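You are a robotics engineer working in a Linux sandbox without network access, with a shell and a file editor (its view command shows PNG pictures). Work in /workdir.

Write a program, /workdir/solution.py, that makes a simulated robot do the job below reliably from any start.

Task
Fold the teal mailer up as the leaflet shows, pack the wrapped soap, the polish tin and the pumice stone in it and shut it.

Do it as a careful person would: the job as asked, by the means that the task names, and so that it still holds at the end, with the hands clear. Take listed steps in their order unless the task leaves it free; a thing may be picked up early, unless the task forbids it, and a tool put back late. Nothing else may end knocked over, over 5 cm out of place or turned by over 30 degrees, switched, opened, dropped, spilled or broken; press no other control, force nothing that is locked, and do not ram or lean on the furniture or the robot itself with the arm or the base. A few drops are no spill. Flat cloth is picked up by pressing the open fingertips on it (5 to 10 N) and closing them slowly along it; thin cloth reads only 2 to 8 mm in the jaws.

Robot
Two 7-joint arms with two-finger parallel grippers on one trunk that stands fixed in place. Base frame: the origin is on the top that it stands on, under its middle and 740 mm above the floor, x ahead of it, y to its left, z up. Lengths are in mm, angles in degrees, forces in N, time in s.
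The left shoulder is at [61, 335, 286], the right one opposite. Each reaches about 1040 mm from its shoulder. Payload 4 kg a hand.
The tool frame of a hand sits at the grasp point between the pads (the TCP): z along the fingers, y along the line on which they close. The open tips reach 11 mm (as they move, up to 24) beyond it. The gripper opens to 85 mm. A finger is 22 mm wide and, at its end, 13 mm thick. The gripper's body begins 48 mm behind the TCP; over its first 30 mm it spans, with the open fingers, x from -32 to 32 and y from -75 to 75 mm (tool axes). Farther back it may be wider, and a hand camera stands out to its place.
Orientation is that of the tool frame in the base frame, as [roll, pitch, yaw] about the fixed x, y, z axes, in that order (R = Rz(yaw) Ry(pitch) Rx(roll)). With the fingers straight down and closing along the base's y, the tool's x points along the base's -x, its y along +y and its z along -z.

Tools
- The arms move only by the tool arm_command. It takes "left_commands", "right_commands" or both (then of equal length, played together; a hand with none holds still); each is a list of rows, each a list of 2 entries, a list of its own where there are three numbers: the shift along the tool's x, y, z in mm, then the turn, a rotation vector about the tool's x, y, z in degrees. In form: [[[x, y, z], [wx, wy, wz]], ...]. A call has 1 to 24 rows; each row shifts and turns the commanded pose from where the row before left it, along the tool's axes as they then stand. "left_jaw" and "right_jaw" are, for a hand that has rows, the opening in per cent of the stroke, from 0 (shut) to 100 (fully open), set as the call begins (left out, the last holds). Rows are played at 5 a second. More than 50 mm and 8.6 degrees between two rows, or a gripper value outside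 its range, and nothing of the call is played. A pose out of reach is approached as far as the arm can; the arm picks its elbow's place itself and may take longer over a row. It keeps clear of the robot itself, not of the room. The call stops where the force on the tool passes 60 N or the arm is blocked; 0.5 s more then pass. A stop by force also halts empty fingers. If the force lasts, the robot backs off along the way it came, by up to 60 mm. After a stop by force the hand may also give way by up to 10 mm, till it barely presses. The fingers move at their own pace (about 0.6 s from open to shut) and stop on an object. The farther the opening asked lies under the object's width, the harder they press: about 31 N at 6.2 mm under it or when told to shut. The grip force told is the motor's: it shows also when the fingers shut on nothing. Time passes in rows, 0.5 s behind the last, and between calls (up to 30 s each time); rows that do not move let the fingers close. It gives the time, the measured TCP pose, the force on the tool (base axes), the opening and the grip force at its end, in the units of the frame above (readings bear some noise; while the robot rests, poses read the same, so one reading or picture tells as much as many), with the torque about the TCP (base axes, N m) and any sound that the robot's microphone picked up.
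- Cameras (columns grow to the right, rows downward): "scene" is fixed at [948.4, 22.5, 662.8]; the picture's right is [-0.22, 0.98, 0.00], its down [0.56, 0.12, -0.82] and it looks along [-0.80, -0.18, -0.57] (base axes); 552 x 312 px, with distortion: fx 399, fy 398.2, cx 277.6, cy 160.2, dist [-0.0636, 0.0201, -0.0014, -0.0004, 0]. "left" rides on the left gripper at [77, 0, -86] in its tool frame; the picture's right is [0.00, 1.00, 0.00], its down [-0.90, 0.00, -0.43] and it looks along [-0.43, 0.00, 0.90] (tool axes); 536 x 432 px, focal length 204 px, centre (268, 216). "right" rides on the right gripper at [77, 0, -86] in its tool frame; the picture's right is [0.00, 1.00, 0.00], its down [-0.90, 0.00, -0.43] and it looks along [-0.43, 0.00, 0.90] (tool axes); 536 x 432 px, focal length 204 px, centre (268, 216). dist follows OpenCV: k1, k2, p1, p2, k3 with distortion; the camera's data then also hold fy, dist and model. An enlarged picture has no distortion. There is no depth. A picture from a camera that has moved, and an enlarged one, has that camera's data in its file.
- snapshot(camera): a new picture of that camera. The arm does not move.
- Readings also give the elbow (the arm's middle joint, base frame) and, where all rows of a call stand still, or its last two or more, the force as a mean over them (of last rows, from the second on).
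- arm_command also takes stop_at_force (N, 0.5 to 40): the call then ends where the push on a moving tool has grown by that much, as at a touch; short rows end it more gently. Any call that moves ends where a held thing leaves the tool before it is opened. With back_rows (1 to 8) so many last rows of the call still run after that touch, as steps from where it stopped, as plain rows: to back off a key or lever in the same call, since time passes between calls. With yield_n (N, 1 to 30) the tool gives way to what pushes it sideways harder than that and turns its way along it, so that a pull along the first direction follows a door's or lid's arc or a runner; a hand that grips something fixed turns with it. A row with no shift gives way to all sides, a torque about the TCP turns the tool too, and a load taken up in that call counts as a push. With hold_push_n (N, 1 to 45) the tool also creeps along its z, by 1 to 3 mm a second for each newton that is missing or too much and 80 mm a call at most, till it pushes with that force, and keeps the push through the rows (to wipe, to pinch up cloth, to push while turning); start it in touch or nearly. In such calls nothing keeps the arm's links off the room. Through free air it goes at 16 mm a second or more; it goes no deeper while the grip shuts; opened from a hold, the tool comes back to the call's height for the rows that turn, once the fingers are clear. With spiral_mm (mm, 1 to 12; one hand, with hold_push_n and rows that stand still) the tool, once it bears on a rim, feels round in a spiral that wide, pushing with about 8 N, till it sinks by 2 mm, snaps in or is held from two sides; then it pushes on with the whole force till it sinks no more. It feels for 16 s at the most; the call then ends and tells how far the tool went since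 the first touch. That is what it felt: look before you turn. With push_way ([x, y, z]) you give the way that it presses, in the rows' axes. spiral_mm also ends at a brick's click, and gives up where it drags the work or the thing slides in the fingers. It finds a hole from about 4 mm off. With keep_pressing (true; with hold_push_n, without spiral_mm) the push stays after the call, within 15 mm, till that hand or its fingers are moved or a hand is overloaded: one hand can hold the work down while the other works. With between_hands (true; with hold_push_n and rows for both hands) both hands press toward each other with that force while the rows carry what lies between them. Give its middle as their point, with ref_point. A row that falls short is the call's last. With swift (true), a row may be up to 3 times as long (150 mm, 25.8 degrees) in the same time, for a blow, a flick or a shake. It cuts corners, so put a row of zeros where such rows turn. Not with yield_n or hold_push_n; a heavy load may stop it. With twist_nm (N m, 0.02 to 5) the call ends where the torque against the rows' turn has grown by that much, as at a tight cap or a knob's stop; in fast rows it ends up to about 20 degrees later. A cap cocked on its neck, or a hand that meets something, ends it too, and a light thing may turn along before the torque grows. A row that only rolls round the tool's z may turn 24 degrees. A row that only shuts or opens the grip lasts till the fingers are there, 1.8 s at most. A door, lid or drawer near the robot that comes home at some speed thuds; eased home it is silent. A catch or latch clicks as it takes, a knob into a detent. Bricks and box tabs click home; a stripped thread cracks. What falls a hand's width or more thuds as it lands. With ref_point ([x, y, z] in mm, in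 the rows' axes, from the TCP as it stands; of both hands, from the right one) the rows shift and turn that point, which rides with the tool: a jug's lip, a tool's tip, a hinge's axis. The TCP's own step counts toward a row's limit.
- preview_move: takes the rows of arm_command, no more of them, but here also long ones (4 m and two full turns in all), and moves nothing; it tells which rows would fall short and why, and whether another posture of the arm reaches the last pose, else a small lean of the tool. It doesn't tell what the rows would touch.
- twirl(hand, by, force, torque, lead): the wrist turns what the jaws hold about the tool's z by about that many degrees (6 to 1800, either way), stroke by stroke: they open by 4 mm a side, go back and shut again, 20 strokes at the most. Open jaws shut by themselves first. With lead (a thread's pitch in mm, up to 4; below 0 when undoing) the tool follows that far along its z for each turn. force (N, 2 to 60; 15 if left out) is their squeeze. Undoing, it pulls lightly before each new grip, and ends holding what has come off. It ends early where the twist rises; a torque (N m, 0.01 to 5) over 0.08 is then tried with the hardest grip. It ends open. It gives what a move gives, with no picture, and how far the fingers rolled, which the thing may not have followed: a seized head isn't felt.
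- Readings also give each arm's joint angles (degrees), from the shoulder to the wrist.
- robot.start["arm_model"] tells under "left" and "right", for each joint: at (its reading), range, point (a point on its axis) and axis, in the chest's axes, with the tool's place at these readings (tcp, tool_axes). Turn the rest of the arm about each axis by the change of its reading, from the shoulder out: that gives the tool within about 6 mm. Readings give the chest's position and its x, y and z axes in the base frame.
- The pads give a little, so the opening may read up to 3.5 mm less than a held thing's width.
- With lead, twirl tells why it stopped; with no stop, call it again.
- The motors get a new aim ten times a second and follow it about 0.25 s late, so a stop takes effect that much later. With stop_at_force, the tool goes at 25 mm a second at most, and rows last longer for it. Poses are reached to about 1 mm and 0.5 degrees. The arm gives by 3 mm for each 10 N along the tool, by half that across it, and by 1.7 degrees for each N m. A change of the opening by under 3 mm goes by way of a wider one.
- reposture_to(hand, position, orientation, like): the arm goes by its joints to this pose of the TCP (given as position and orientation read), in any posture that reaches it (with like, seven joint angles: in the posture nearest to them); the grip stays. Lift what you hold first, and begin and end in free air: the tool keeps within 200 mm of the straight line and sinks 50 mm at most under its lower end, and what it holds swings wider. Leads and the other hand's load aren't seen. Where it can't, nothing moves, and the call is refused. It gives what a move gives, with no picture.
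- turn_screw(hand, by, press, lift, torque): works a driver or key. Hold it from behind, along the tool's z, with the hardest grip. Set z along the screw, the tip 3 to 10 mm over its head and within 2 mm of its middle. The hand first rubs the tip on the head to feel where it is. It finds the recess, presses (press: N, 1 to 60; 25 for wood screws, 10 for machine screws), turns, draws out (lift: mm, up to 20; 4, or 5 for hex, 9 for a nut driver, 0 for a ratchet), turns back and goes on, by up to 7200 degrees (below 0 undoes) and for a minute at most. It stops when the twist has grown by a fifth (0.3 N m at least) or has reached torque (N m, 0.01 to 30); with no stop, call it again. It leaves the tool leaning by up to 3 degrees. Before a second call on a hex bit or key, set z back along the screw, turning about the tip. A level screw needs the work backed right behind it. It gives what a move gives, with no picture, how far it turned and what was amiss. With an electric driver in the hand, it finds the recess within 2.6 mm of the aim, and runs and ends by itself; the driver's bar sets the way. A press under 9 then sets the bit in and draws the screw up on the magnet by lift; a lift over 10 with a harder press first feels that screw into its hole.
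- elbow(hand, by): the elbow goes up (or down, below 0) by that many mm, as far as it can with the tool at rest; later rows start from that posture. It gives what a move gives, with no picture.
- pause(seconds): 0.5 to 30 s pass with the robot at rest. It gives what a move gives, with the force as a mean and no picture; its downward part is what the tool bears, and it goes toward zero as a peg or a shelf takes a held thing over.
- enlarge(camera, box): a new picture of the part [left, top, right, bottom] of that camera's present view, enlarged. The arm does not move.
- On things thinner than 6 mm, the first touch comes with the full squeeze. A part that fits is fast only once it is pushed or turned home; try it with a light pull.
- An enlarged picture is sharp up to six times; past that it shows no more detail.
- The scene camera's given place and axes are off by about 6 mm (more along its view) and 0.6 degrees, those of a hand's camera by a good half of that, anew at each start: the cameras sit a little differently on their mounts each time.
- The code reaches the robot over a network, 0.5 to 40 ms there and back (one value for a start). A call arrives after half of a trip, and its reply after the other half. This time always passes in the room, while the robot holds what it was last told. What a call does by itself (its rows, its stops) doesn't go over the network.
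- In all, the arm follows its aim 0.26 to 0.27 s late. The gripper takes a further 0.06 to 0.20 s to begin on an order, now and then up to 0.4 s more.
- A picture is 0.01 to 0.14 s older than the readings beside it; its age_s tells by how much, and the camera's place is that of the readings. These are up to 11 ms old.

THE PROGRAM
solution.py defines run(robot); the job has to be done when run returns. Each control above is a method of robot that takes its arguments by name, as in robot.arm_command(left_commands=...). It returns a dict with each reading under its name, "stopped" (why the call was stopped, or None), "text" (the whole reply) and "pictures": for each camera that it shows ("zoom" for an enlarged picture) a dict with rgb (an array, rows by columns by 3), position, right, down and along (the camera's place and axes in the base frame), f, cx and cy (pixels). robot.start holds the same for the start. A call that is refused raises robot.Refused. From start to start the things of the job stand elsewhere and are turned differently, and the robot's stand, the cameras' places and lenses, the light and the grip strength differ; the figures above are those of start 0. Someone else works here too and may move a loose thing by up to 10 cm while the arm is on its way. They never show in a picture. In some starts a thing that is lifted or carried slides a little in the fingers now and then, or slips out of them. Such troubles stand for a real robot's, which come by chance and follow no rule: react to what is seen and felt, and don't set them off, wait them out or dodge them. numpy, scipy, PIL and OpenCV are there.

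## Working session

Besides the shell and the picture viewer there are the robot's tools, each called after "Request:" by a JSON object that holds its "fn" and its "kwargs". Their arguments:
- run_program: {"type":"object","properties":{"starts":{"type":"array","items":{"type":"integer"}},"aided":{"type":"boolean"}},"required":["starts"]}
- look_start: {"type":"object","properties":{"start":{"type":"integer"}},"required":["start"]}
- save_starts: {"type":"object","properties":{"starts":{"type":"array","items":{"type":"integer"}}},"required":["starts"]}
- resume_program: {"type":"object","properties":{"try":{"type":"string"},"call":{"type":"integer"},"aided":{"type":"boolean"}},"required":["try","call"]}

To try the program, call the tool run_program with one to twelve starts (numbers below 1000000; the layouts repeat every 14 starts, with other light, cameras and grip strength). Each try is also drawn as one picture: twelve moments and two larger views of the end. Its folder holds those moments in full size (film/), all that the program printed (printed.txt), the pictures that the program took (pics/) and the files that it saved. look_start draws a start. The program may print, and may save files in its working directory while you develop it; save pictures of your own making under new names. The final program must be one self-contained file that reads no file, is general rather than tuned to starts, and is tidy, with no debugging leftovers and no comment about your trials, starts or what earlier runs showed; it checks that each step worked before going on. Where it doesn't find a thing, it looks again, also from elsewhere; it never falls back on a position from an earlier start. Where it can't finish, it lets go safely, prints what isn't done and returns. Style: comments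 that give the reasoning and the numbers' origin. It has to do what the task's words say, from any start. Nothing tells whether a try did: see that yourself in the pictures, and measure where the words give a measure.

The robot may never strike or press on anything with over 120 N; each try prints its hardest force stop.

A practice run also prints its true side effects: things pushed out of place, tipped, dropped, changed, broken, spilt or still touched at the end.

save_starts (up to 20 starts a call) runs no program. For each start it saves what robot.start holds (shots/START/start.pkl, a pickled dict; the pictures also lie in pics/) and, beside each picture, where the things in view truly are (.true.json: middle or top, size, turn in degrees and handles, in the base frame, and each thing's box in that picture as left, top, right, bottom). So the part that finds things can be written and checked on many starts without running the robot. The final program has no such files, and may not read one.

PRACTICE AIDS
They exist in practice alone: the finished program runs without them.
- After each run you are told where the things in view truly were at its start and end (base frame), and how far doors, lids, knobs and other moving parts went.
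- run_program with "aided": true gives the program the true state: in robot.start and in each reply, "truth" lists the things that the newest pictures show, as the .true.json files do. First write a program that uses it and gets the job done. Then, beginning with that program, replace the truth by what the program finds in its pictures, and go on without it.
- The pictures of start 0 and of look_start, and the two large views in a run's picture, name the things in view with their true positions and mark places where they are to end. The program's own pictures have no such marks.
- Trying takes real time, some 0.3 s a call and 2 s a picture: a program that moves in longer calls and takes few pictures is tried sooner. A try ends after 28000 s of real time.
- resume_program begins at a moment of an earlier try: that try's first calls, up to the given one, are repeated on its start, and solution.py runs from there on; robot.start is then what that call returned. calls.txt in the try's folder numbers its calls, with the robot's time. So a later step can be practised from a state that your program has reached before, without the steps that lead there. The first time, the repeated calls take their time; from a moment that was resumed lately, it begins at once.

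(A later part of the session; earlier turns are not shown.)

Request:
{"fn": "run_program", "kwargs": {"starts": [16,1,9,10], "aided": true}}

```text
start 16: the program ran to its end; ended at 2290 s after 1791 calls; force stops 0; side effects: none; picture: runs/077_start16/film.png
truly, at the start (base frame, mm): teal mailer middle [203.0, -388.0, 2.0], turned 98.0 degrees; wrapped soap middle [284.0, -67.0, 9.0], turned 178.0 degrees; teal mailer inside top [199.0, -388.0, 3.0], turned 98.0 degrees; polish tin middle [112.0, -52.0, 9.0], turned -25.0 degrees; terminal cap middle [295.0, 95.0, 13.0], turned 90.0 degrees; ball finial middle [298.0, -738.0, 17.0], turned 90.0 degrees; tall peg middle [225.0, -738.0, 59.0], turned 90.0 degrees; heating element middle [155.0, 95.0, 68.0], turned 90.0 degrees; terminal cap middle [295.0, 150.0, 13.0], turned 90.0 degrees; clamp bar middle [232.0, 123.0, 14.0], turned 90.0 degrees; teal mailer right front ear middle [270.0, -252.0, 2.0], turned to -0.0 degrees (shut 90.0, open 0.0); teal mailer left front ear middle [306.0, -499.0, 2.0], turned to -0.0 degrees (shut 90.0, open 0.0); ball finial middle [298.0, -798.0, 17.0], turned 90.0 degrees; tall peg middle [225.0, -795.0, 59.0], turned 90.0 degrees; teal mailer right inner wall middle [174.0, -189.0, 2.0], turned to 0.0 degrees (shut 90.0, open 0.0); teal mailer left inner wall middle [232.0, -587.0, 2.0], turned to 0.0 degrees (shut 90.0, open 0.0)
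truly, at the end (base frame, mm): tall peg middle [160.0, -795.0, 59.0], turned 90.0 degrees; tall peg middle [225.0, -795.0, 59.0], turned 90.0 degrees; tall peg middle [160.0, -738.0, 59.0], turned 90.0 degrees; tall peg middle [225.0, -738.0, 59.0], turned 90.0 degrees; cutlery pot middle [62.0, -772.0, 48.0], turned 90.0 degrees; ball finial middle [298.0, -798.0, 17.0], turned 90.0 degrees; ball finial middle [298.0, -738.0, 17.0], turned 90.0 degrees; terminal cap middle [295.0, 95.0, 13.0], turned 90.0 degrees; terminal cap middle [295.0, 150.0, 13.0], turned 90.0 degrees; brass thumb nut middle [295.0, 215.0, 18.0], turned 90.0 degrees; drainer frame middle [225.0, -1000.0, 20.0], turned 90.0 degrees; clamp bar middle [232.0, 123.0, 14.0], turned 90.0 degrees; cloth rail middle [70.0, -1000.0, 19.0], turned 90.0 degrees; teal mailer right wall top middle [244.0, -63.0, 63.0], turned to 80.8 degrees (shut 90.0, open 0.0); teal mailer right front ear middle [279.0, -63.0, 33.0], turned to 89.5 degrees (shut 90.0, open 0.0); anode seal middle [230.0, 215.0, 16.0], turned 90.0 degrees
truly, parts that move: teal mailer right front ear turns from 90 (shut) to 0 (open) degrees: -0 at the start, -24.3 to 171.6 on the way, 89.5 at the end; teal mailer left front ear turns from 90 (shut) to 0 (open) degrees: -0 at the start, -24.3 to 164.2 on the way, 89.5 at the end; teal mailer right inner wall turns from 90 (shut) to 0 (open) degrees: 0 at the start, -0.1 to 122.4 on the way, 98.4 at the end; teal mailer left inner wall turns from 90 (shut) to 0 (open) degrees: 0 at the start, -0.5 to 99.8 on the way, 96.7 at the end; teal mailer right outer wall turns from 90 (shut) to 0 (open) degrees: -0 at the start, -1.3 to 90.8 on the way, 89.6 at the end; teal mailer right wall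 top turns from 90 (shut) to 0 (open) degrees: 0 at the start, -0.1 to 85.2 on the way, 80.8 at the end; teal mailer front wall turns from 90 (shut) to 0 (open) degrees: 0 at the start, 0 to 145.2 on the way, 83.6 at the end; teal mailer right back ear turns from 90 (shut) to 0 (open) degrees: 0 at the start, -16.3 to 162.6 on the way, 89.8 at the end
Could not roll the first side wall: the end strip does not roll in
Could not fold the second front ear: it did not hold
Could not fold the second front ear: it did not hold
Could not fold the second front ear: it did not hold
Could not roll the second side wall: the end strip does not roll in
Could not pack the pumice stone: the pumice stone is not between the fingers
calls 1791 pics 323 t 2290 cpu 255

start 1: the program ran to its end; ended at 1123 s after 888 calls; force stops 0; side effects: none; picture: runs/077_start1/film.png
truly, at the start (base frame, mm): teal mailer middle [216.0, -78.0, 2.0], turned 75.0 degrees; wrapped soap middle [289.0, 247.0, 9.0], turned -180.0 degrees; teal mailer inside top [212.0, -77.0, 3.0], turned 75.0 degrees; polish tin middle [178.0, 314.0, 9.0], turned -1.0 degrees; pumice stone middle [111.0, 192.0, 9.0], turned 139.0 degrees; teal mailer right front ear middle [331.0, 21.0, 2.0], turned to -0.0 degrees (shut 90.0, open 0.0); teal mailer right outer wall middle [250.0, 52.0, 2.0], turned to -0.0 degrees (shut 90.0, open 0.0); teal mailer front wall middle [299.0, -100.0, 2.0], turned to 0.0 degrees (shut 90.0, open 0.0); teal mailer right wall top middle [259.0, 84.0, 2.0], turned to 0.0 degrees (shut 90.0, open 0.0); teal mailer right inner wall middle [268.0, 116.0, 2.0], turned to 0.0 degrees (shut 90.0, open 0.0); terminal cap middle [295.0, 450.0, 13.0], turned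 90.0 degrees; terminal cap middle [295.0, 395.0, 13.0], turned 90.0 degrees; brass thumb nut middle [295.0, 515.0, 18.0], turned 90.0 degrees; teal mailer right back ear middle [165.0, 65.0, 2.0], turned to 0.0 degrees (shut 90.0, open 0.0); heating element middle [155.0, 395.0, 68.0], turned 90.0 degrees; clamp bar middle [232.0, 423.0, 14.0], turned 90.0 degrees
truly, at the end (base frame, mm): terminal cap middle [295.0, 395.0, 13.0], turned 90.0 degrees; terminal cap middle [295.0, 450.0, 13.0], turned 90.0 degrees; teal mailer left wall top middle [273.0, -71.0, 63.0], turned to 81.4 degrees (shut 90.0, open 0.0); teal mailer left front ear middle [304.0, -63.0, 31.0], turned to 89.5 degrees (shut 90.0, open 0.0); clamp bar middle [232.0, 423.0, 14.0], turned 90.0 degrees; brass thumb nut middle [295.0, 515.0, 18.0], turned 90.0 degrees; teal mailer left outer wall middle [274.0, -74.0, 32.0], turned to 89.6 degrees (shut 90.0, open 0.0); teal mailer left inner wall middle [272.0, -67.0, 34.0], turned to 97.9 degrees (shut 90.0, open 0.0); teal mailer right wall top middle [226.0, 124.0, 63.0], turned to 80.0 degrees (shut 90.0, open 0.0); anode seal middle [230.0, 515.0, 16.0], turned 90.0 degrees; teal mailer right outer wall middle [225.0, 127.0, 32.0], turned to 89.6 degrees (shut 90.0, open 0.0); teal mailer right inner wall middle [227.0, 120.0, 34.0], turned to 99.2 degrees (shut 90.0, open 0.0); ball finial middle [298.0, -438.0, 17.0], turned 90.0 degrees; teal mailer front wall middle [305.0, 40.0, 32.0], turned to 89.1 degrees (shut 90.0, open 0.0); teal mailer tuck flap middle [302.0, 39.0, 31.0], turned to 88.4 degrees (shut 90.0, open 0.0); teal mailer lid middle [249.0, 26.0, 60.0], turned to 91.1 degrees (shut 90.0, open 0.0)
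truly, parts that move: teal mailer right front ear turns from 90 (shut) to 0 (open) degrees: -0 at the start, -60 to 162.5 on the way, 89.5 at the end; teal mailer right outer wall turns from 90 (shut) to 0 (open) degrees: -0 at the start, -0.1 to 91.1 on the way, 89.6 at the end; teal mailer front wall turns from 90 (shut) to 0 (open) degrees: 0 at the start, 0 to 155.4 on the way, 89.1 at the end; teal mailer right wall top turns from 90 (shut) to 0 (open) degrees: 0 at the start, -0.8 to 83.4 on the way, 80 at the end; teal mailer right inner wall turns from 90 (shut) to 0 (open) degrees: 0 at the start, 0 to 110.8 on the way, 99.2 at the end; teal mailer right back ear turns from 90 (shut) to 0 (open) degrees: 0 at the start, -23.6 to 165.8 on the way, 89.9 at the end; teal mailer left front ear turns from 90 (shut) to 0 (open) degrees: -0 at the start, -60 to 164.8 on the way, 89.5 at the end; teal mailer back wall turns from 90 (shut) to 0 (open) degrees: -0 at the start, -0 to 153.8 on the way, 91.3 at the end
Could not roll the first side wall: the side wall's tabs did not catch
Could not roll the second side wall: the side wall's tabs did not catch
calls 888 pics 168 t 1123 cpu 78

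start 9: the program ran to its end; ended at 1000 s after 814 calls; force stops 0; side effects: none; picture: runs/077_start9/film.png
truly, at the start (base frame, mm): teal mailer middle [246.0, -46.0, 2.0], turned 99.0 degrees; wrapped soap middle [321.0, 261.0, 9.0], turned 71.0 degrees; teal mailer inside top [242.0, -46.0, 3.0], turned 99.0 degrees; polish tin middle [195.0, 278.0, 9.0], turned -160.0 degrees; pumice stone middle [77.0, 170.0, 9.0], turned 172.0 degrees; teal mailer front wall middle [332.0, -32.0, 2.0], turned to 0.0 degrees (shut 90.0, open 0.0); teal mailer right front ear middle [311.0, 91.0, 2.0], turned to -0.0 degrees (shut 90.0, open 0.0); teal mailer right outer wall middle [225.0, 87.0, 2.0], turned to -0.0 degrees (shut 90.0, open 0.0); teal mailer left front ear middle [350.0, -155.0, 2.0], turned to -0.0 degrees (shut 90.0, open 0.0); teal mailer right wall top middle [219.0, 120.0, 2.0], turned to 0.0 degrees (shut 90.0, open 0.0); teal mailer right inner wall middle [214.0, 153.0, 2.0], turned to 0.0 degrees (shut 90.0, open 0.0); teal mailer left outer wall middle [267.0, -178.0, 2.0], turned to -0.0 degrees (shut 90.0, open 0.0); teal mailer back wall middle [160.0, -60.0, 2.0], turned to -0.0 degrees (shut 90.0, open 0.0); teal mailer right back ear middle [142.0, 64.0, 2.0], turned to 0.0 degrees (shut 90.0, open 0.0); terminal cap middle [295.0, 395.0, 13.0], turned 90.0 degrees; terminal cap middle [295.0, 450.0, 13.0], turned 90.0 degrees
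truly, at the end (base frame, mm): ball finial middle [298.0, -438.0, 17.0], turned 90.0 degrees; tall peg middle [225.0, -438.0, 59.0], turned 90.0 degrees; ball finial middle [298.0, -498.0, 17.0], turned 90.0 degrees; tall peg middle [225.0, -495.0, 59.0], turned 90.0 degrees; terminal cap middle [295.0, 395.0, 13.0], turned 90.0 degrees; terminal cap middle [295.0, 450.0, 13.0], turned 90.0 degrees; tall peg middle [160.0, -438.0, 59.0], turned 90.0 degrees; clamp bar middle [232.0, 423.0, 14.0], turned 90.0 degrees; brass thumb nut middle [295.0, 515.0, 18.0], turned 90.0 degrees; tall peg middle [160.0, -495.0, 59.0], turned 90.0 degrees; teal mailer right wall top middle [279.0, 101.0, 63.0], turned to 81.6 degrees (shut 90.0, open 0.0); heating element middle [155.0, 395.0, 68.0], turned 90.0 degrees; teal mailer right outer wall middle [279.0, 104.0, 32.0], turned to 89.6 degrees (shut 90.0, open 0.0); heating element middle [155.0, 460.0, 68.0], turned 90.0 degrees; teal mailer right inner wall middle [279.0, 97.0, 34.0], turned to 97.7 degrees (shut 90.0, open 0.0); anode seal middle [230.0, 515.0, 16.0], turned 90.0 degrees
truly, parts that move: teal mailer front wall turns from 90 (shut) to 0 (open) degrees: 0 at the start, 0 to 149.6 on the way, 89.1 at the end; teal mailer right front ear turns from 90 (shut) to 0 (open) degrees: -0 at the start, -38.7 to 161.4 on the way, 89.5 at the end; teal mailer right outer wall turns from 90 (shut) to 0 (open) degrees: -0 at the start, -0.1 to 90.4 on the way, 89.6 at the end; teal mailer left front ear turns from 90 (shut) to 0 (open) degrees: -0 at the start, -38.7 to 168.1 on the way, 89.8 at the end; teal mailer right wall top turns from 90 (shut) to 0 (open) degrees: 0 at the start, -1.3 to 84.1 on the way,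 81.6 at the end; teal mailer right inner wall turns from 90 (shut) to 0 (open) degrees: 0 at the start, 0 to 111.5 on the way, 97.7 at the end; teal mailer left outer wall turns from 90 (shut) to 0 (open) degrees: -0 at the start, -0 to 90.5 on the way, 89.6 at the end; teal mailer back wall turns from 90 (shut) to 0 (open) degrees: -0 at the start, -0 to 153.5 on the way, 91.3 at the end
Could not pack the wrapped soap: stopped in row 4 (left hand): the held thing left the tool; the commanded pose is now the measured one
calls 814 pics 162 t 1000 cpu 68

start 10: the program ran to its end; ended at 1036 s after 838 calls; force stops 0; side effects: none; picture: runs/077_start10/film.png
truly, at the start (base frame, mm): teal mailer middle [224.0, -34.0, 2.0], turned 100.0 degrees; wrapped soap middle [282.0, 247.0, 9.0], turned 126.0 degrees; teal mailer inside top [220.0, -35.0, 3.0], turned 100.0 degrees; polish tin middle [162.0, 271.0, 9.0], turned 180.0 degrees; pumice stone middle [54.0, 202.0, 9.0], turned 158.0 degrees; teal mailer front wall middle [309.0, -18.0, 2.0], turned to 0.0 degrees (shut 90.0, open 0.0); teal mailer right front ear middle [286.0, 104.0, 2.0], turned to -0.0 degrees (shut 90.0, open 0.0); heater flange middle [235.0, 645.0, 94.0], turned 90.0 degrees; teal mailer right outer wall middle [200.0, 98.0, 2.0], turned to -0.0 degrees (shut 90.0, open 0.0); brass thumb nut middle [295.0, 515.0, 18.0], turned 90.0 degrees; teal mailer left front ear middle [331.0, -141.0, 2.0], turned to -0.0 degrees (shut 90.0, open 0.0); teal mailer right wall top middle [194.0, 131.0, 2.0], turned to 0.0 degrees (shut 90.0, open 0.0); teal mailer right inner wall middle [187.0, 164.0, 2.0], turned to 0.0 degrees (shut 90.0, open 0.0); anode seal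 middle [230.0, 515.0, 16.0], turned 90.0 degrees; terminal cap middle [295.0, 450.0, 13.0], turned 90.0 degrees; teal mailer left outer wall middle [248.0, -166.0, 2.0], turned to -0.0 degrees (shut 90.0, open 0.0)
truly, at the end (base frame, mm): ball finial middle [298.0, -438.0, 17.0], turned 90.0 degrees; tall peg middle [225.0, -438.0, 59.0], turned 90.0 degrees; ball finial middle [298.0, -498.0, 17.0], turned 90.0 degrees; tall peg middle [225.0, -495.0, 59.0], turned 90.0 degrees; terminal cap middle [295.0, 395.0, 13.0], turned 90.0 degrees; terminal cap middle [295.0, 450.0, 13.0], turned 90.0 degrees; tall peg middle [160.0, -438.0, 59.0], turned 90.0 degrees; clamp bar middle [232.0, 423.0, 14.0], turned 90.0 degrees; brass thumb nut middle [295.0, 515.0, 18.0], turned 90.0 degrees; tall peg middle [160.0, -495.0, 59.0], turned 90.0 degrees; heating element middle [155.0, 395.0, 68.0], turned 90.0 degrees; teal mailer right wall top middle [227.0, 125.0, 63.0], turned to 80.8 degrees (shut 90.0, open 0.0); heating element middle [155.0, 460.0, 68.0], turned 90.0 degrees; teal mailer right outer wall middle [226.0, 129.0, 32.0], turned to 89.6 degrees (shut 90.0, open 0.0); anode seal middle [230.0, 515.0, 16.0], turned 90.0 degrees; teal mailer right inner wall middle [228.0, 122.0, 34.0], turned to 98.4 degrees (shut 90.0, open 0.0)
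truly, parts that move: teal mailer front wall turns from 90 (shut) to 0 (open) degrees: 0 at the start, 0 to 147 on the way, 90.3 at the end; teal mailer right front ear turns from 90 (shut) to 0 (open) degrees: -0 at the start, -27.9 to 164.6 on the way, 89.5 at the end; teal mailer right outer wall turns from 90 (shut) to 0 (open) degrees: -0 at the start, -0.1 to 90.6 on the way, 89.6 at the end; teal mailer left front ear turns from 90 (shut) to 0 (open) degrees: -0 at the start, -27.9 to 167.5 on the way, 89.5 at the end; teal mailer right wall top turns from 90 (shut) to 0 (open) degrees: 0 at the start, -0.5 to 85.3 on the way, 80.8 at the end; teal mailer right inner wall turns from 90 (shut) to 0 (open) degrees: 0 at the start, 0 to 110.8 on the way, 98.4 at the end; teal mailer left outer wall turns from 90 (shut) to 0 (open) degrees: -0 at the start, -0.1 to 90.5 on the way, 89.6 at the end; teal mailer left inner wall turns from 90 (shut) to 0 (open) degrees: 0 at the start, 0 to 110.1 on the way, 96.9 at the end
Could not roll the first side wall: the side wall's tabs did not catch
Could not roll the second side wall: the end strip does not roll in
calls 838 pics 166 t 1036 cpu 79
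```

```bash
cd /workdir; ./sm2 077_start16 077_start1 077_start10; for r in 077_start1 077_start10 076_start5; do echo "## $r"; awk '/=== .* roll the first/{n++} /=== /{if(n==1&&!/roll the first/||n>1)f=0; else f=(n==1)} f' runs/$r/log.txt | grep -vE " (travel|settle|take|elbow|let_go|withdraw|pick|put|set_down|bring|right_back_wall) |^[0-9]+ (elbow|preview)|see " | sed -n '/ bite /,$p' | sed -E 's/\([lr]F[^)]*\)//; s/dM=[^ ]* [^ ]* //' | cut -c1-130 | head -34; done
```

```text
## 077_start16
 | 1 find mailer and goods | 2 lift front wall 2.1 | 3 fold front wall 1.4 | 4 raise back wall 2.6* 2.3* 1.7 | 5 fold back wall 2.5* 3.8* 4.0* 3.7* 3.5* 2.5 | 6 fold first front ear 1.7* 2.0* 2.3* 6.5* 6.3* 5.3 | 7 fold first back ear 4.4* 8.2* 1.3* 1.4* 1.5* 0.2 9.2* 6.9* 7.6* 6.3 | 8 roll first side wall 2.9* 2.2 5.1* 1.6* 1.5* 0.4 6.4* 4.9* 4.9* 3.5 FAILED the end strip does not roll in | 9 roll first side wall 3.8 | 10 fold second front ear 2.2* 2.0* 1.3 FAILED it did not hold | 11 fold second front ear 1.1 FAILED it did not hold | 12 fold second front ear 1.0 FAILED it did not hold | 13 fold second front ear 0.9 | 14 fold second back ear 1.1 | 15 roll second side wall 1.6 FAILED the end strip does not roll in | 16 roll second side wall 1.8 | 17 pack wrapped soap 1.8* 1.6* 1.0 1.0 | 18 push wrapped soap aside 0.7 | 19 pack polish tin 1.7* 1.7* 1.0 1.0 | 20 push polish tin aside 0.7 | 21 pack pumice stone 7.0* 6.8* 6.1 0.1 FAILED the pumice stone is not between the fingers | 22 pack pumice stone 0.6 | 23 fold first wing 1.9* 1.9* 0.9 | 24 fold second wing 1.4* 0.7 | 25 fold tuck flap 1.4* 0.8 | 26 shut lid 0.9* 0.6
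## 077_start1
 | 1 find mailer and goods | 2 lift front wall 3.7 | 3 fold front wall 1.3 | 4 raise back wall 1.4* 1.4* 0.7 | 5 fold back wall 0.8* 0.4 | 6 fold first front ear 0.9* 0.3 | 7 fold first back ear 1.3 | 8 roll first side wall 0.2 1.4 FAILED the side wall's tabs did not catch | 9 roll first side wall 1.1 | 10 fold second front ear 0.9* 0.3 | 11 fold second back ear 1.6 | 12 roll second side wall 0.6 FAILED the side wall's tabs did not catch | 13 roll second side wall 1.0 | 14 pack wrapped soap 0.3 | 15 push wrapped soap aside 0.0 | 16 pack polish tin 1.8 | 17 push polish tin aside 0.0 | 18 pack pumice stone 0.0 | 19 fold first wing 1.3* 0.6 | 20 fold second wing 1.4* 0.8 | 21 fold tuck flap 0.8 | 22 shut lid 0.8
## 077_start10
 | 1 find mailer and goods | 2 lift front wall 2.8 | 3 fold front wall 1.6 | 4 raise back wall 1.5* 0.5 | 5 fold back wall 0.8* 0.4 | 6 fold first front ear 1.0* 0.3 | 7 fold first back ear 1.5 | 8 roll first side wall 0.3 1.4* 1.1 FAILED the side wall's tabs did not catch | 9 roll first side wall 1.1 | 10 fold second front ear 0.9* 0.3 | 11 fold second back ear 1.9* 1.4 | 12 roll second side wall 0.6 FAILED the end strip does not roll in | 13 roll second side wall 0.9 | 14 pack wrapped soap 0.3 | 15 push wrapped soap aside 0.0 | 16 pack polish tin 1.0 | 17 push polish tin aside 0.0 | 18 pack pumice stone 1.4 | 19 fold first wing 1.4* 0.6 | 20 fold second wing 1.4* 0.8 | 21 fold tuck flap 0.8 | 22 shut lid 0.4
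## 077_start1
303 401s bite L[214,-29,7] F[0,0,7] w54.7 lean[-6.7 14.9]     
304 403s bite L[203,-29,7] F[7,0,3] w55.5 lean[-6.5 15. ]     
305 404s bite L[202,-29,7] F[9,0,2] w56.2 lean[-6.5 14.9]     
306 406s bite L[202,-29,7] F[10,0,5] w56.4 lean[-7.  15.1]     
307 407s bite L[201,-29,7] F[13,0,5] w56.7 lean[-6.8 15.2]     
308 412s bite L[180,-28,54] F[7,0,6] w55.8 lean[-7.1 15. ]  riw=36 rwt=12   
309 413s bite L[175,-28,57] F[7,0,6] w55.5 lean[-7.3 14.9]  riw=41   
310 415s roll L[210,-30,14] F[1,0,0] w54.3  riw=15 rwt=-1   
311 418s roll L[185,-29,33] F[3,0,1] w54.8  riw=34 rwt=9 bw=80   
312 423s roll L[76,-23,105] F[1,-1,1] w55.2  riw=27 rwt=7 row=78   
313 424s roll L[60,-21,104] F[1,0,0] w55.2  row=88   
314 426s roll L[157,-29,68] F[1,0,0] w54.4  riw=18 rwt=1 row=41   
315 428s roll L[241,3,97] F[-1,1,0] w54.4     
   look#317 [ 262.1 -148.4   90. ] share 0.87 fw=92/90 rfe=93/91 lfe=-27/-26 bw=87/80 rbe=93/92 lbe=-23/-22 l=-43/-33 row=40/41 rw
318 430s roll L[241,1,36] F[0,0,0] w54.4     
319 435s ease L[126,5,70] F[2,-1,2] w55.0  rwt=9 riw=27 row=90   
320 439s ease L[83,24,52] F[4,1,4] w57.7  rwt=32 riw=38 rfe=94   
321 440s roll L[86,27,45] F[9,3,10] w49.2  rwt=43 rfe=98   
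322 441s roll L[91,28,42] F[8,4,18] w42.3  rwt=62 riw=33   
323 443s roll L[93,28,41] F[2,2,19] w39.1  rwt=68 rbe=95 rfe=92   
324 444s roll L[94,28,41] F[0,3,17] w39.1  OFF[-4, 1, 8] rwt=71 riw=31 row=88 rbe=91   
325 445s roll L[97,28,40] F[1,3,17] w39.3  rwt=78 row=86 riw=27 rbe=88   
326 452s roll L[96,28,42] F[1,0,3] w35.6  OFF[-4, 1, 10] rwt=72 row=90 rbe=94   
327 453s roll L[97,27,42] F[2,0,4] w35.6 riw=29  STOP stopped in row 2 (left hand): the force on the tool changed by as much as wa
328 454s bear L[96,28,40] F[2,1,14] w35.6    
329 454s bear L[96,27,39] F[3,2,21] w35.6 rwt=74   
330 455s bear L[96,27,39] F[4,2,24] w35.6 rwt=75 riw=27 rbe=96 rfe=94   
331 456s bear L[95,27,38] F[4,2,25] w35.6     
332 456s bear L[95,27,38] F[7,3,32] w35.6 rwt=79 riw=25 rfe=100 bw=82   
333 457s bear L[95,27,38] F[7,4,34] w35.6 rbe=98 rfe=105   
334 458s bear L[95,27,38] F[8,5,39] w35.6  rwt=80 riw=22 rfe=111   
335 459s bear L[95,27,38] F[8,4,41] w35.6    
336 459s bear L[95,27,37] F[8,4,44] w35.6    
337 460s bear L[95,27,37] F[10,5,46] w35.6 rwt=82   
## 077_start10
290 372s bite L[215,-28,7] F[0,0,7] w53.7 lean[-6.9 15. ]     
291 374s bite L[204,-28,7] F[6,-1,4] w54.2 lean[-6.6 15. ]     
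292 376s bite L[203,-28,7] F[10,0,6] w55.1 lean[-7.  14.7]     
293 377s bite L[201,-28,7] F[12,0,5] w55.4 lean[-7.2 14.9]     
294 382s bite L[181,-27,53] F[8,2,6] w54.9 lean[-7.6 15. ]  riw=35 rwt=13   
295 383s bite L[177,-27,57] F[6,0,5] w54.9 lean[-7.6 15. ]  riw=40   
296 386s roll L[211,-28,13] F[-1,0,0] w53.6  riw=15 rwt=-0   
297 388s roll L[186,-28,32] F[4,1,2] w54.0  riw=33 rwt=9   
298 394s roll L[76,-22,105] F[1,0,0] w53.3  riw=30 row=76   
299 395s roll L[60,-20,105] F[1,0,0] w53.3  riw=28 rwt=6 row=87   
300 397s roll L[157,-29,68] F[0,0,0] w53.3  riw=20 rwt=1 row=40   
301 399s roll L[242,2,97] F[-1,0,0] w53.3     
   look#303 [ 271.3 -121.5   88.7] share 0.90 fw=90/90 rfe=93/92 lfe=-14/-12 bw=81/80 rbe=94/89 lbe=-20/-21 l=-32/-32 row=40/40 rw
304 400s roll L[242,3,37] F[0,-1,0] w53.3     
305 406s ease L[127,5,70] F[2,0,1] w53.9  rwt=8 riw=26 row=90 rbe=91   
306 409s ease L[83,25,52] F[3,1,4] w58.1  rwt=24 riw=40 rfe=94   
307 410s roll L[86,27,46] F[5,3,13] w50.7  rwt=39 riw=42 rfe=96   
308 412s roll L[91,28,42] F[6,3,16] w41.7  rwt=59 riw=38 rbe=92 rfe=94   
309 413s roll L[93,28,41] F[3,3,20] w39.4  rwt=66 riw=34   
310 414s roll L[96,28,40] F[0,2,17] w39.4  rwt=74 riw=30 row=87 rbe=90   
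311 416s roll L[99,28,40] F[0,3,17] w39.4  rwt=77 row=84 rbe=88   
312 422s roll L[98,28,42] F[0,0,3] w35.7  OFF[-3, 1, 10] rwt=70 row=89 rbe=90   
313 423s roll L[98,28,42] F[1,0,4] w35.7 riw=32  STOP stopped in row 2 (left hand): the force on the tool changed by as much as wa
314 424s bear L[97,27,40] F[1,1,16] w35.7 rbe=93   
315 425s bear L[96,27,39] F[1,2,20] w35.7 rwt=73 row=90 riw=29 rbe=94   
316 426s bear L[96,27,38] F[1,2,24] w35.7 rwt=75 riw=27   
317 426s bear L[96,27,38] F[2,2,26] w35.7 rwt=77   
318 427s bear L[96,27,38] F[2,3,31] w35.7 rwt=79   
319 428s bear L[96,27,38] F[3,4,34] w35.7 rwt=81   
320 428s bear L[96,27,37] F[4,4,39] w35.7 rwt=83 rbe=96 bw=82   
321 429s bear L[96,27,37] F[6,5,41] w35.7    
322 430s bear L[96,27,37] F[5,4,47] w35.7 rwt=85 riw=25 rfe=98   
323 431s bear L[96,27,38] F[1,2,27] w35.7 rfe=93   
324 431s bear L[96,27,39] F[1,-1,12] w35.7 riw=23   
## 076_start5
269 374s bite L[215,-28,3] F[-1,1,2] w53.6 lean[-4.9 -0.2]     
270 376s bite L[204,-28,3] F[7,1,3] w55.3 lean[-4.5 -0.1]     
271 377s bite L[203,-28,3] F[9,-1,3] w55.6 lean[-4.8 -0.2]     
272 378s bite L[202,-28,4] F[11,1,6] w56.0 lean[-5.3  0. ]     
273 380s bite L[201,-28,3] F[14,1,6] w56.4 lean[-5.1  0.1]     
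274 385s bite L[180,-27,50] F[8,2,7] w55.7 lean[-5.6 -0. ]  riw=34 rwt=12   
275 386s bite L[176,-27,53] F[8,1,6] w55.7 lean[-5.7 -0. ]  riw=41   
276 388s roll L[211,-27,11] F[0,-1,0] w53.9  riw=16 rwt=-0   
277 390s roll L[188,-28,29] F[7,1,3] w55.0  riw=33 rwt=6   
278 396s roll L[78,-21,102] F[1,1,2] w54.3  riw=45 rwt=12 row=67   
279 397s roll L[60,-19,101] F[0,0,2] w54.3  riw=43 row=78   
280 399s roll L[157,-27,65] F[0,0,0] w53.5  riw=23 rwt=2 row=37   
281 401s roll L[241,1,97] F[0,0,0] w53.5     
   look#283 [296.7 -98.2  74.6] share 0.85 fw=90/90 rfe=93/92 lfe=-14/-13 bw=81/80 rbe=94/90 lbe=-22/-20 l=-31/-31 row=43/36 rwt=1
284 402s roll L[241,1,37] F[1,0,0] w53.5     
285 408s ease L[122,7,68] F[3,-2,2] w54.0  rwt=10 riw=34 row=90   
286 412s ease L[81,26,53] F[1,-1,3] w57.6  rwt=52 riw=49   
287 413s roll L[84,26,43] F[0,-1,2] w45.8  rwt=73 riw=61 row=88 rbe=89   
288 415s roll L[88,28,36] F[-1,-2,2] w34.5  riw=72   
289 416s roll L[93,28,33] F[-1,-1,3] w23.8  rwt=71 riw=89   
290 417s roll L[97,28,31] F[-3,-2,1] w16.4  riw=100 rfe=90   
291 418s roll L[100,29,32] F[-1,-1,1] w9.3  rwt=69 riw=111 row=90   
292 420s roll L[100,29,32] F[1,-1,0] w9.3  rwt=66 riw=114   
293 421s roll L[100,29,32] F[1,-1,0] w9.3   STOP stopped in row 4 (left hand): the force on the tool changed by as much as was ask
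294 422s bear L[100,29,32] F[2,4,17] w9.3    
295 423s bear L[100,29,31] F[2,2,22] w9.3    
296 423s bear L[100,29,30] F[4,2,22] w9.3    
297 424s bear L[100,29,28] F[3,2,23] w9.9 riw=112 rwt=68   
298 425s bear L[100,28,27] F[3,2,24] w9.9    
299 426s bear L[100,28,26] F[3,1,22] w9.9    
300 426s bear L[100,28,24] F[3,2,22] w9.9 rwt=70   
301 427s bear L[100,28,23] F[2,2,23] w9.9 riw=109   
302 428s bear L[100,28,20] F[2,1,23] w9.9 bw=83   
303 428s bear L[100,28,17] F[2,0,24] w9.9 riw=108 rwt=72   
```

```bash
cd /workdir; ls; wc -l s/*.py; cat b; cat lg; cat sm2
```

```text
__pycache__
b
backup
dev
lg
mk
mont.py
pics
runs
s
shots
simall
sm
sm2
solution.py
src
start0
x
   257 s/eyes.py
   277 s/geo.py
   361 s/handle.py
   340 s/plan.py
   218 s/rig.py
   532 s/steps.py
   116 s/watch.py
  2101 total
#!/bin/bash
# b [RESUME_DIR STEP [STOP]] : dev build
cd /workdir
if [ -n "$2" ] && [ "$1" != "-" ]; then d=$(ls -d runs/$1_start* | head -1); [ -d "runs/$1" ] && d=runs/$1; echo "RESUME=('$d',$2); STOP=${3:-99}" > /tmp/cfg.py; python3 -c "
import pickle;print('$d call',pickle.load(open('$d/state%02d.pkl'%$2,'rb'))[0])"; else echo "STOP=${2:-99}" > /tmp/cfg.py; fi
./mk s/geo.py s/rig.py s/eyes.py s/plan.py s/watch.py s/handle.py s/steps.py dev/dbg.py /tmp/cfg.py dev/tail.py
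#!/bin/bash
# lg RUN fromstep [tostep]
awk -v a=$2 -v b=${3:-$2} '/^===/{k=$2} k>=a&&k<=b' /workdir/runs/$1/log.txt | grep -v " settle \| travel .*[0-9] *$" | sed 's/  */ /g; s/dM=//; s/, /,/g; s/; the commanded pose is now the measured one//' | cut -c1-${W:-170}
#!/bin/bash
for r in "$@"; do echo; echo "## $r"; grep -E "^===|plan |FAILED" runs/$r/log.txt | cut -c1-100 | awk '/^===/{s=$0; sub(/ call.*/,"",s); sub(/=== /,"",s); gsub(/ the /," ",s); printf " | %s", s} /plan/{printf " %.1f%s",$2,($0~/stay/?"":"*")} /FAILED/{printf " %s",$0}'; done; echo
```

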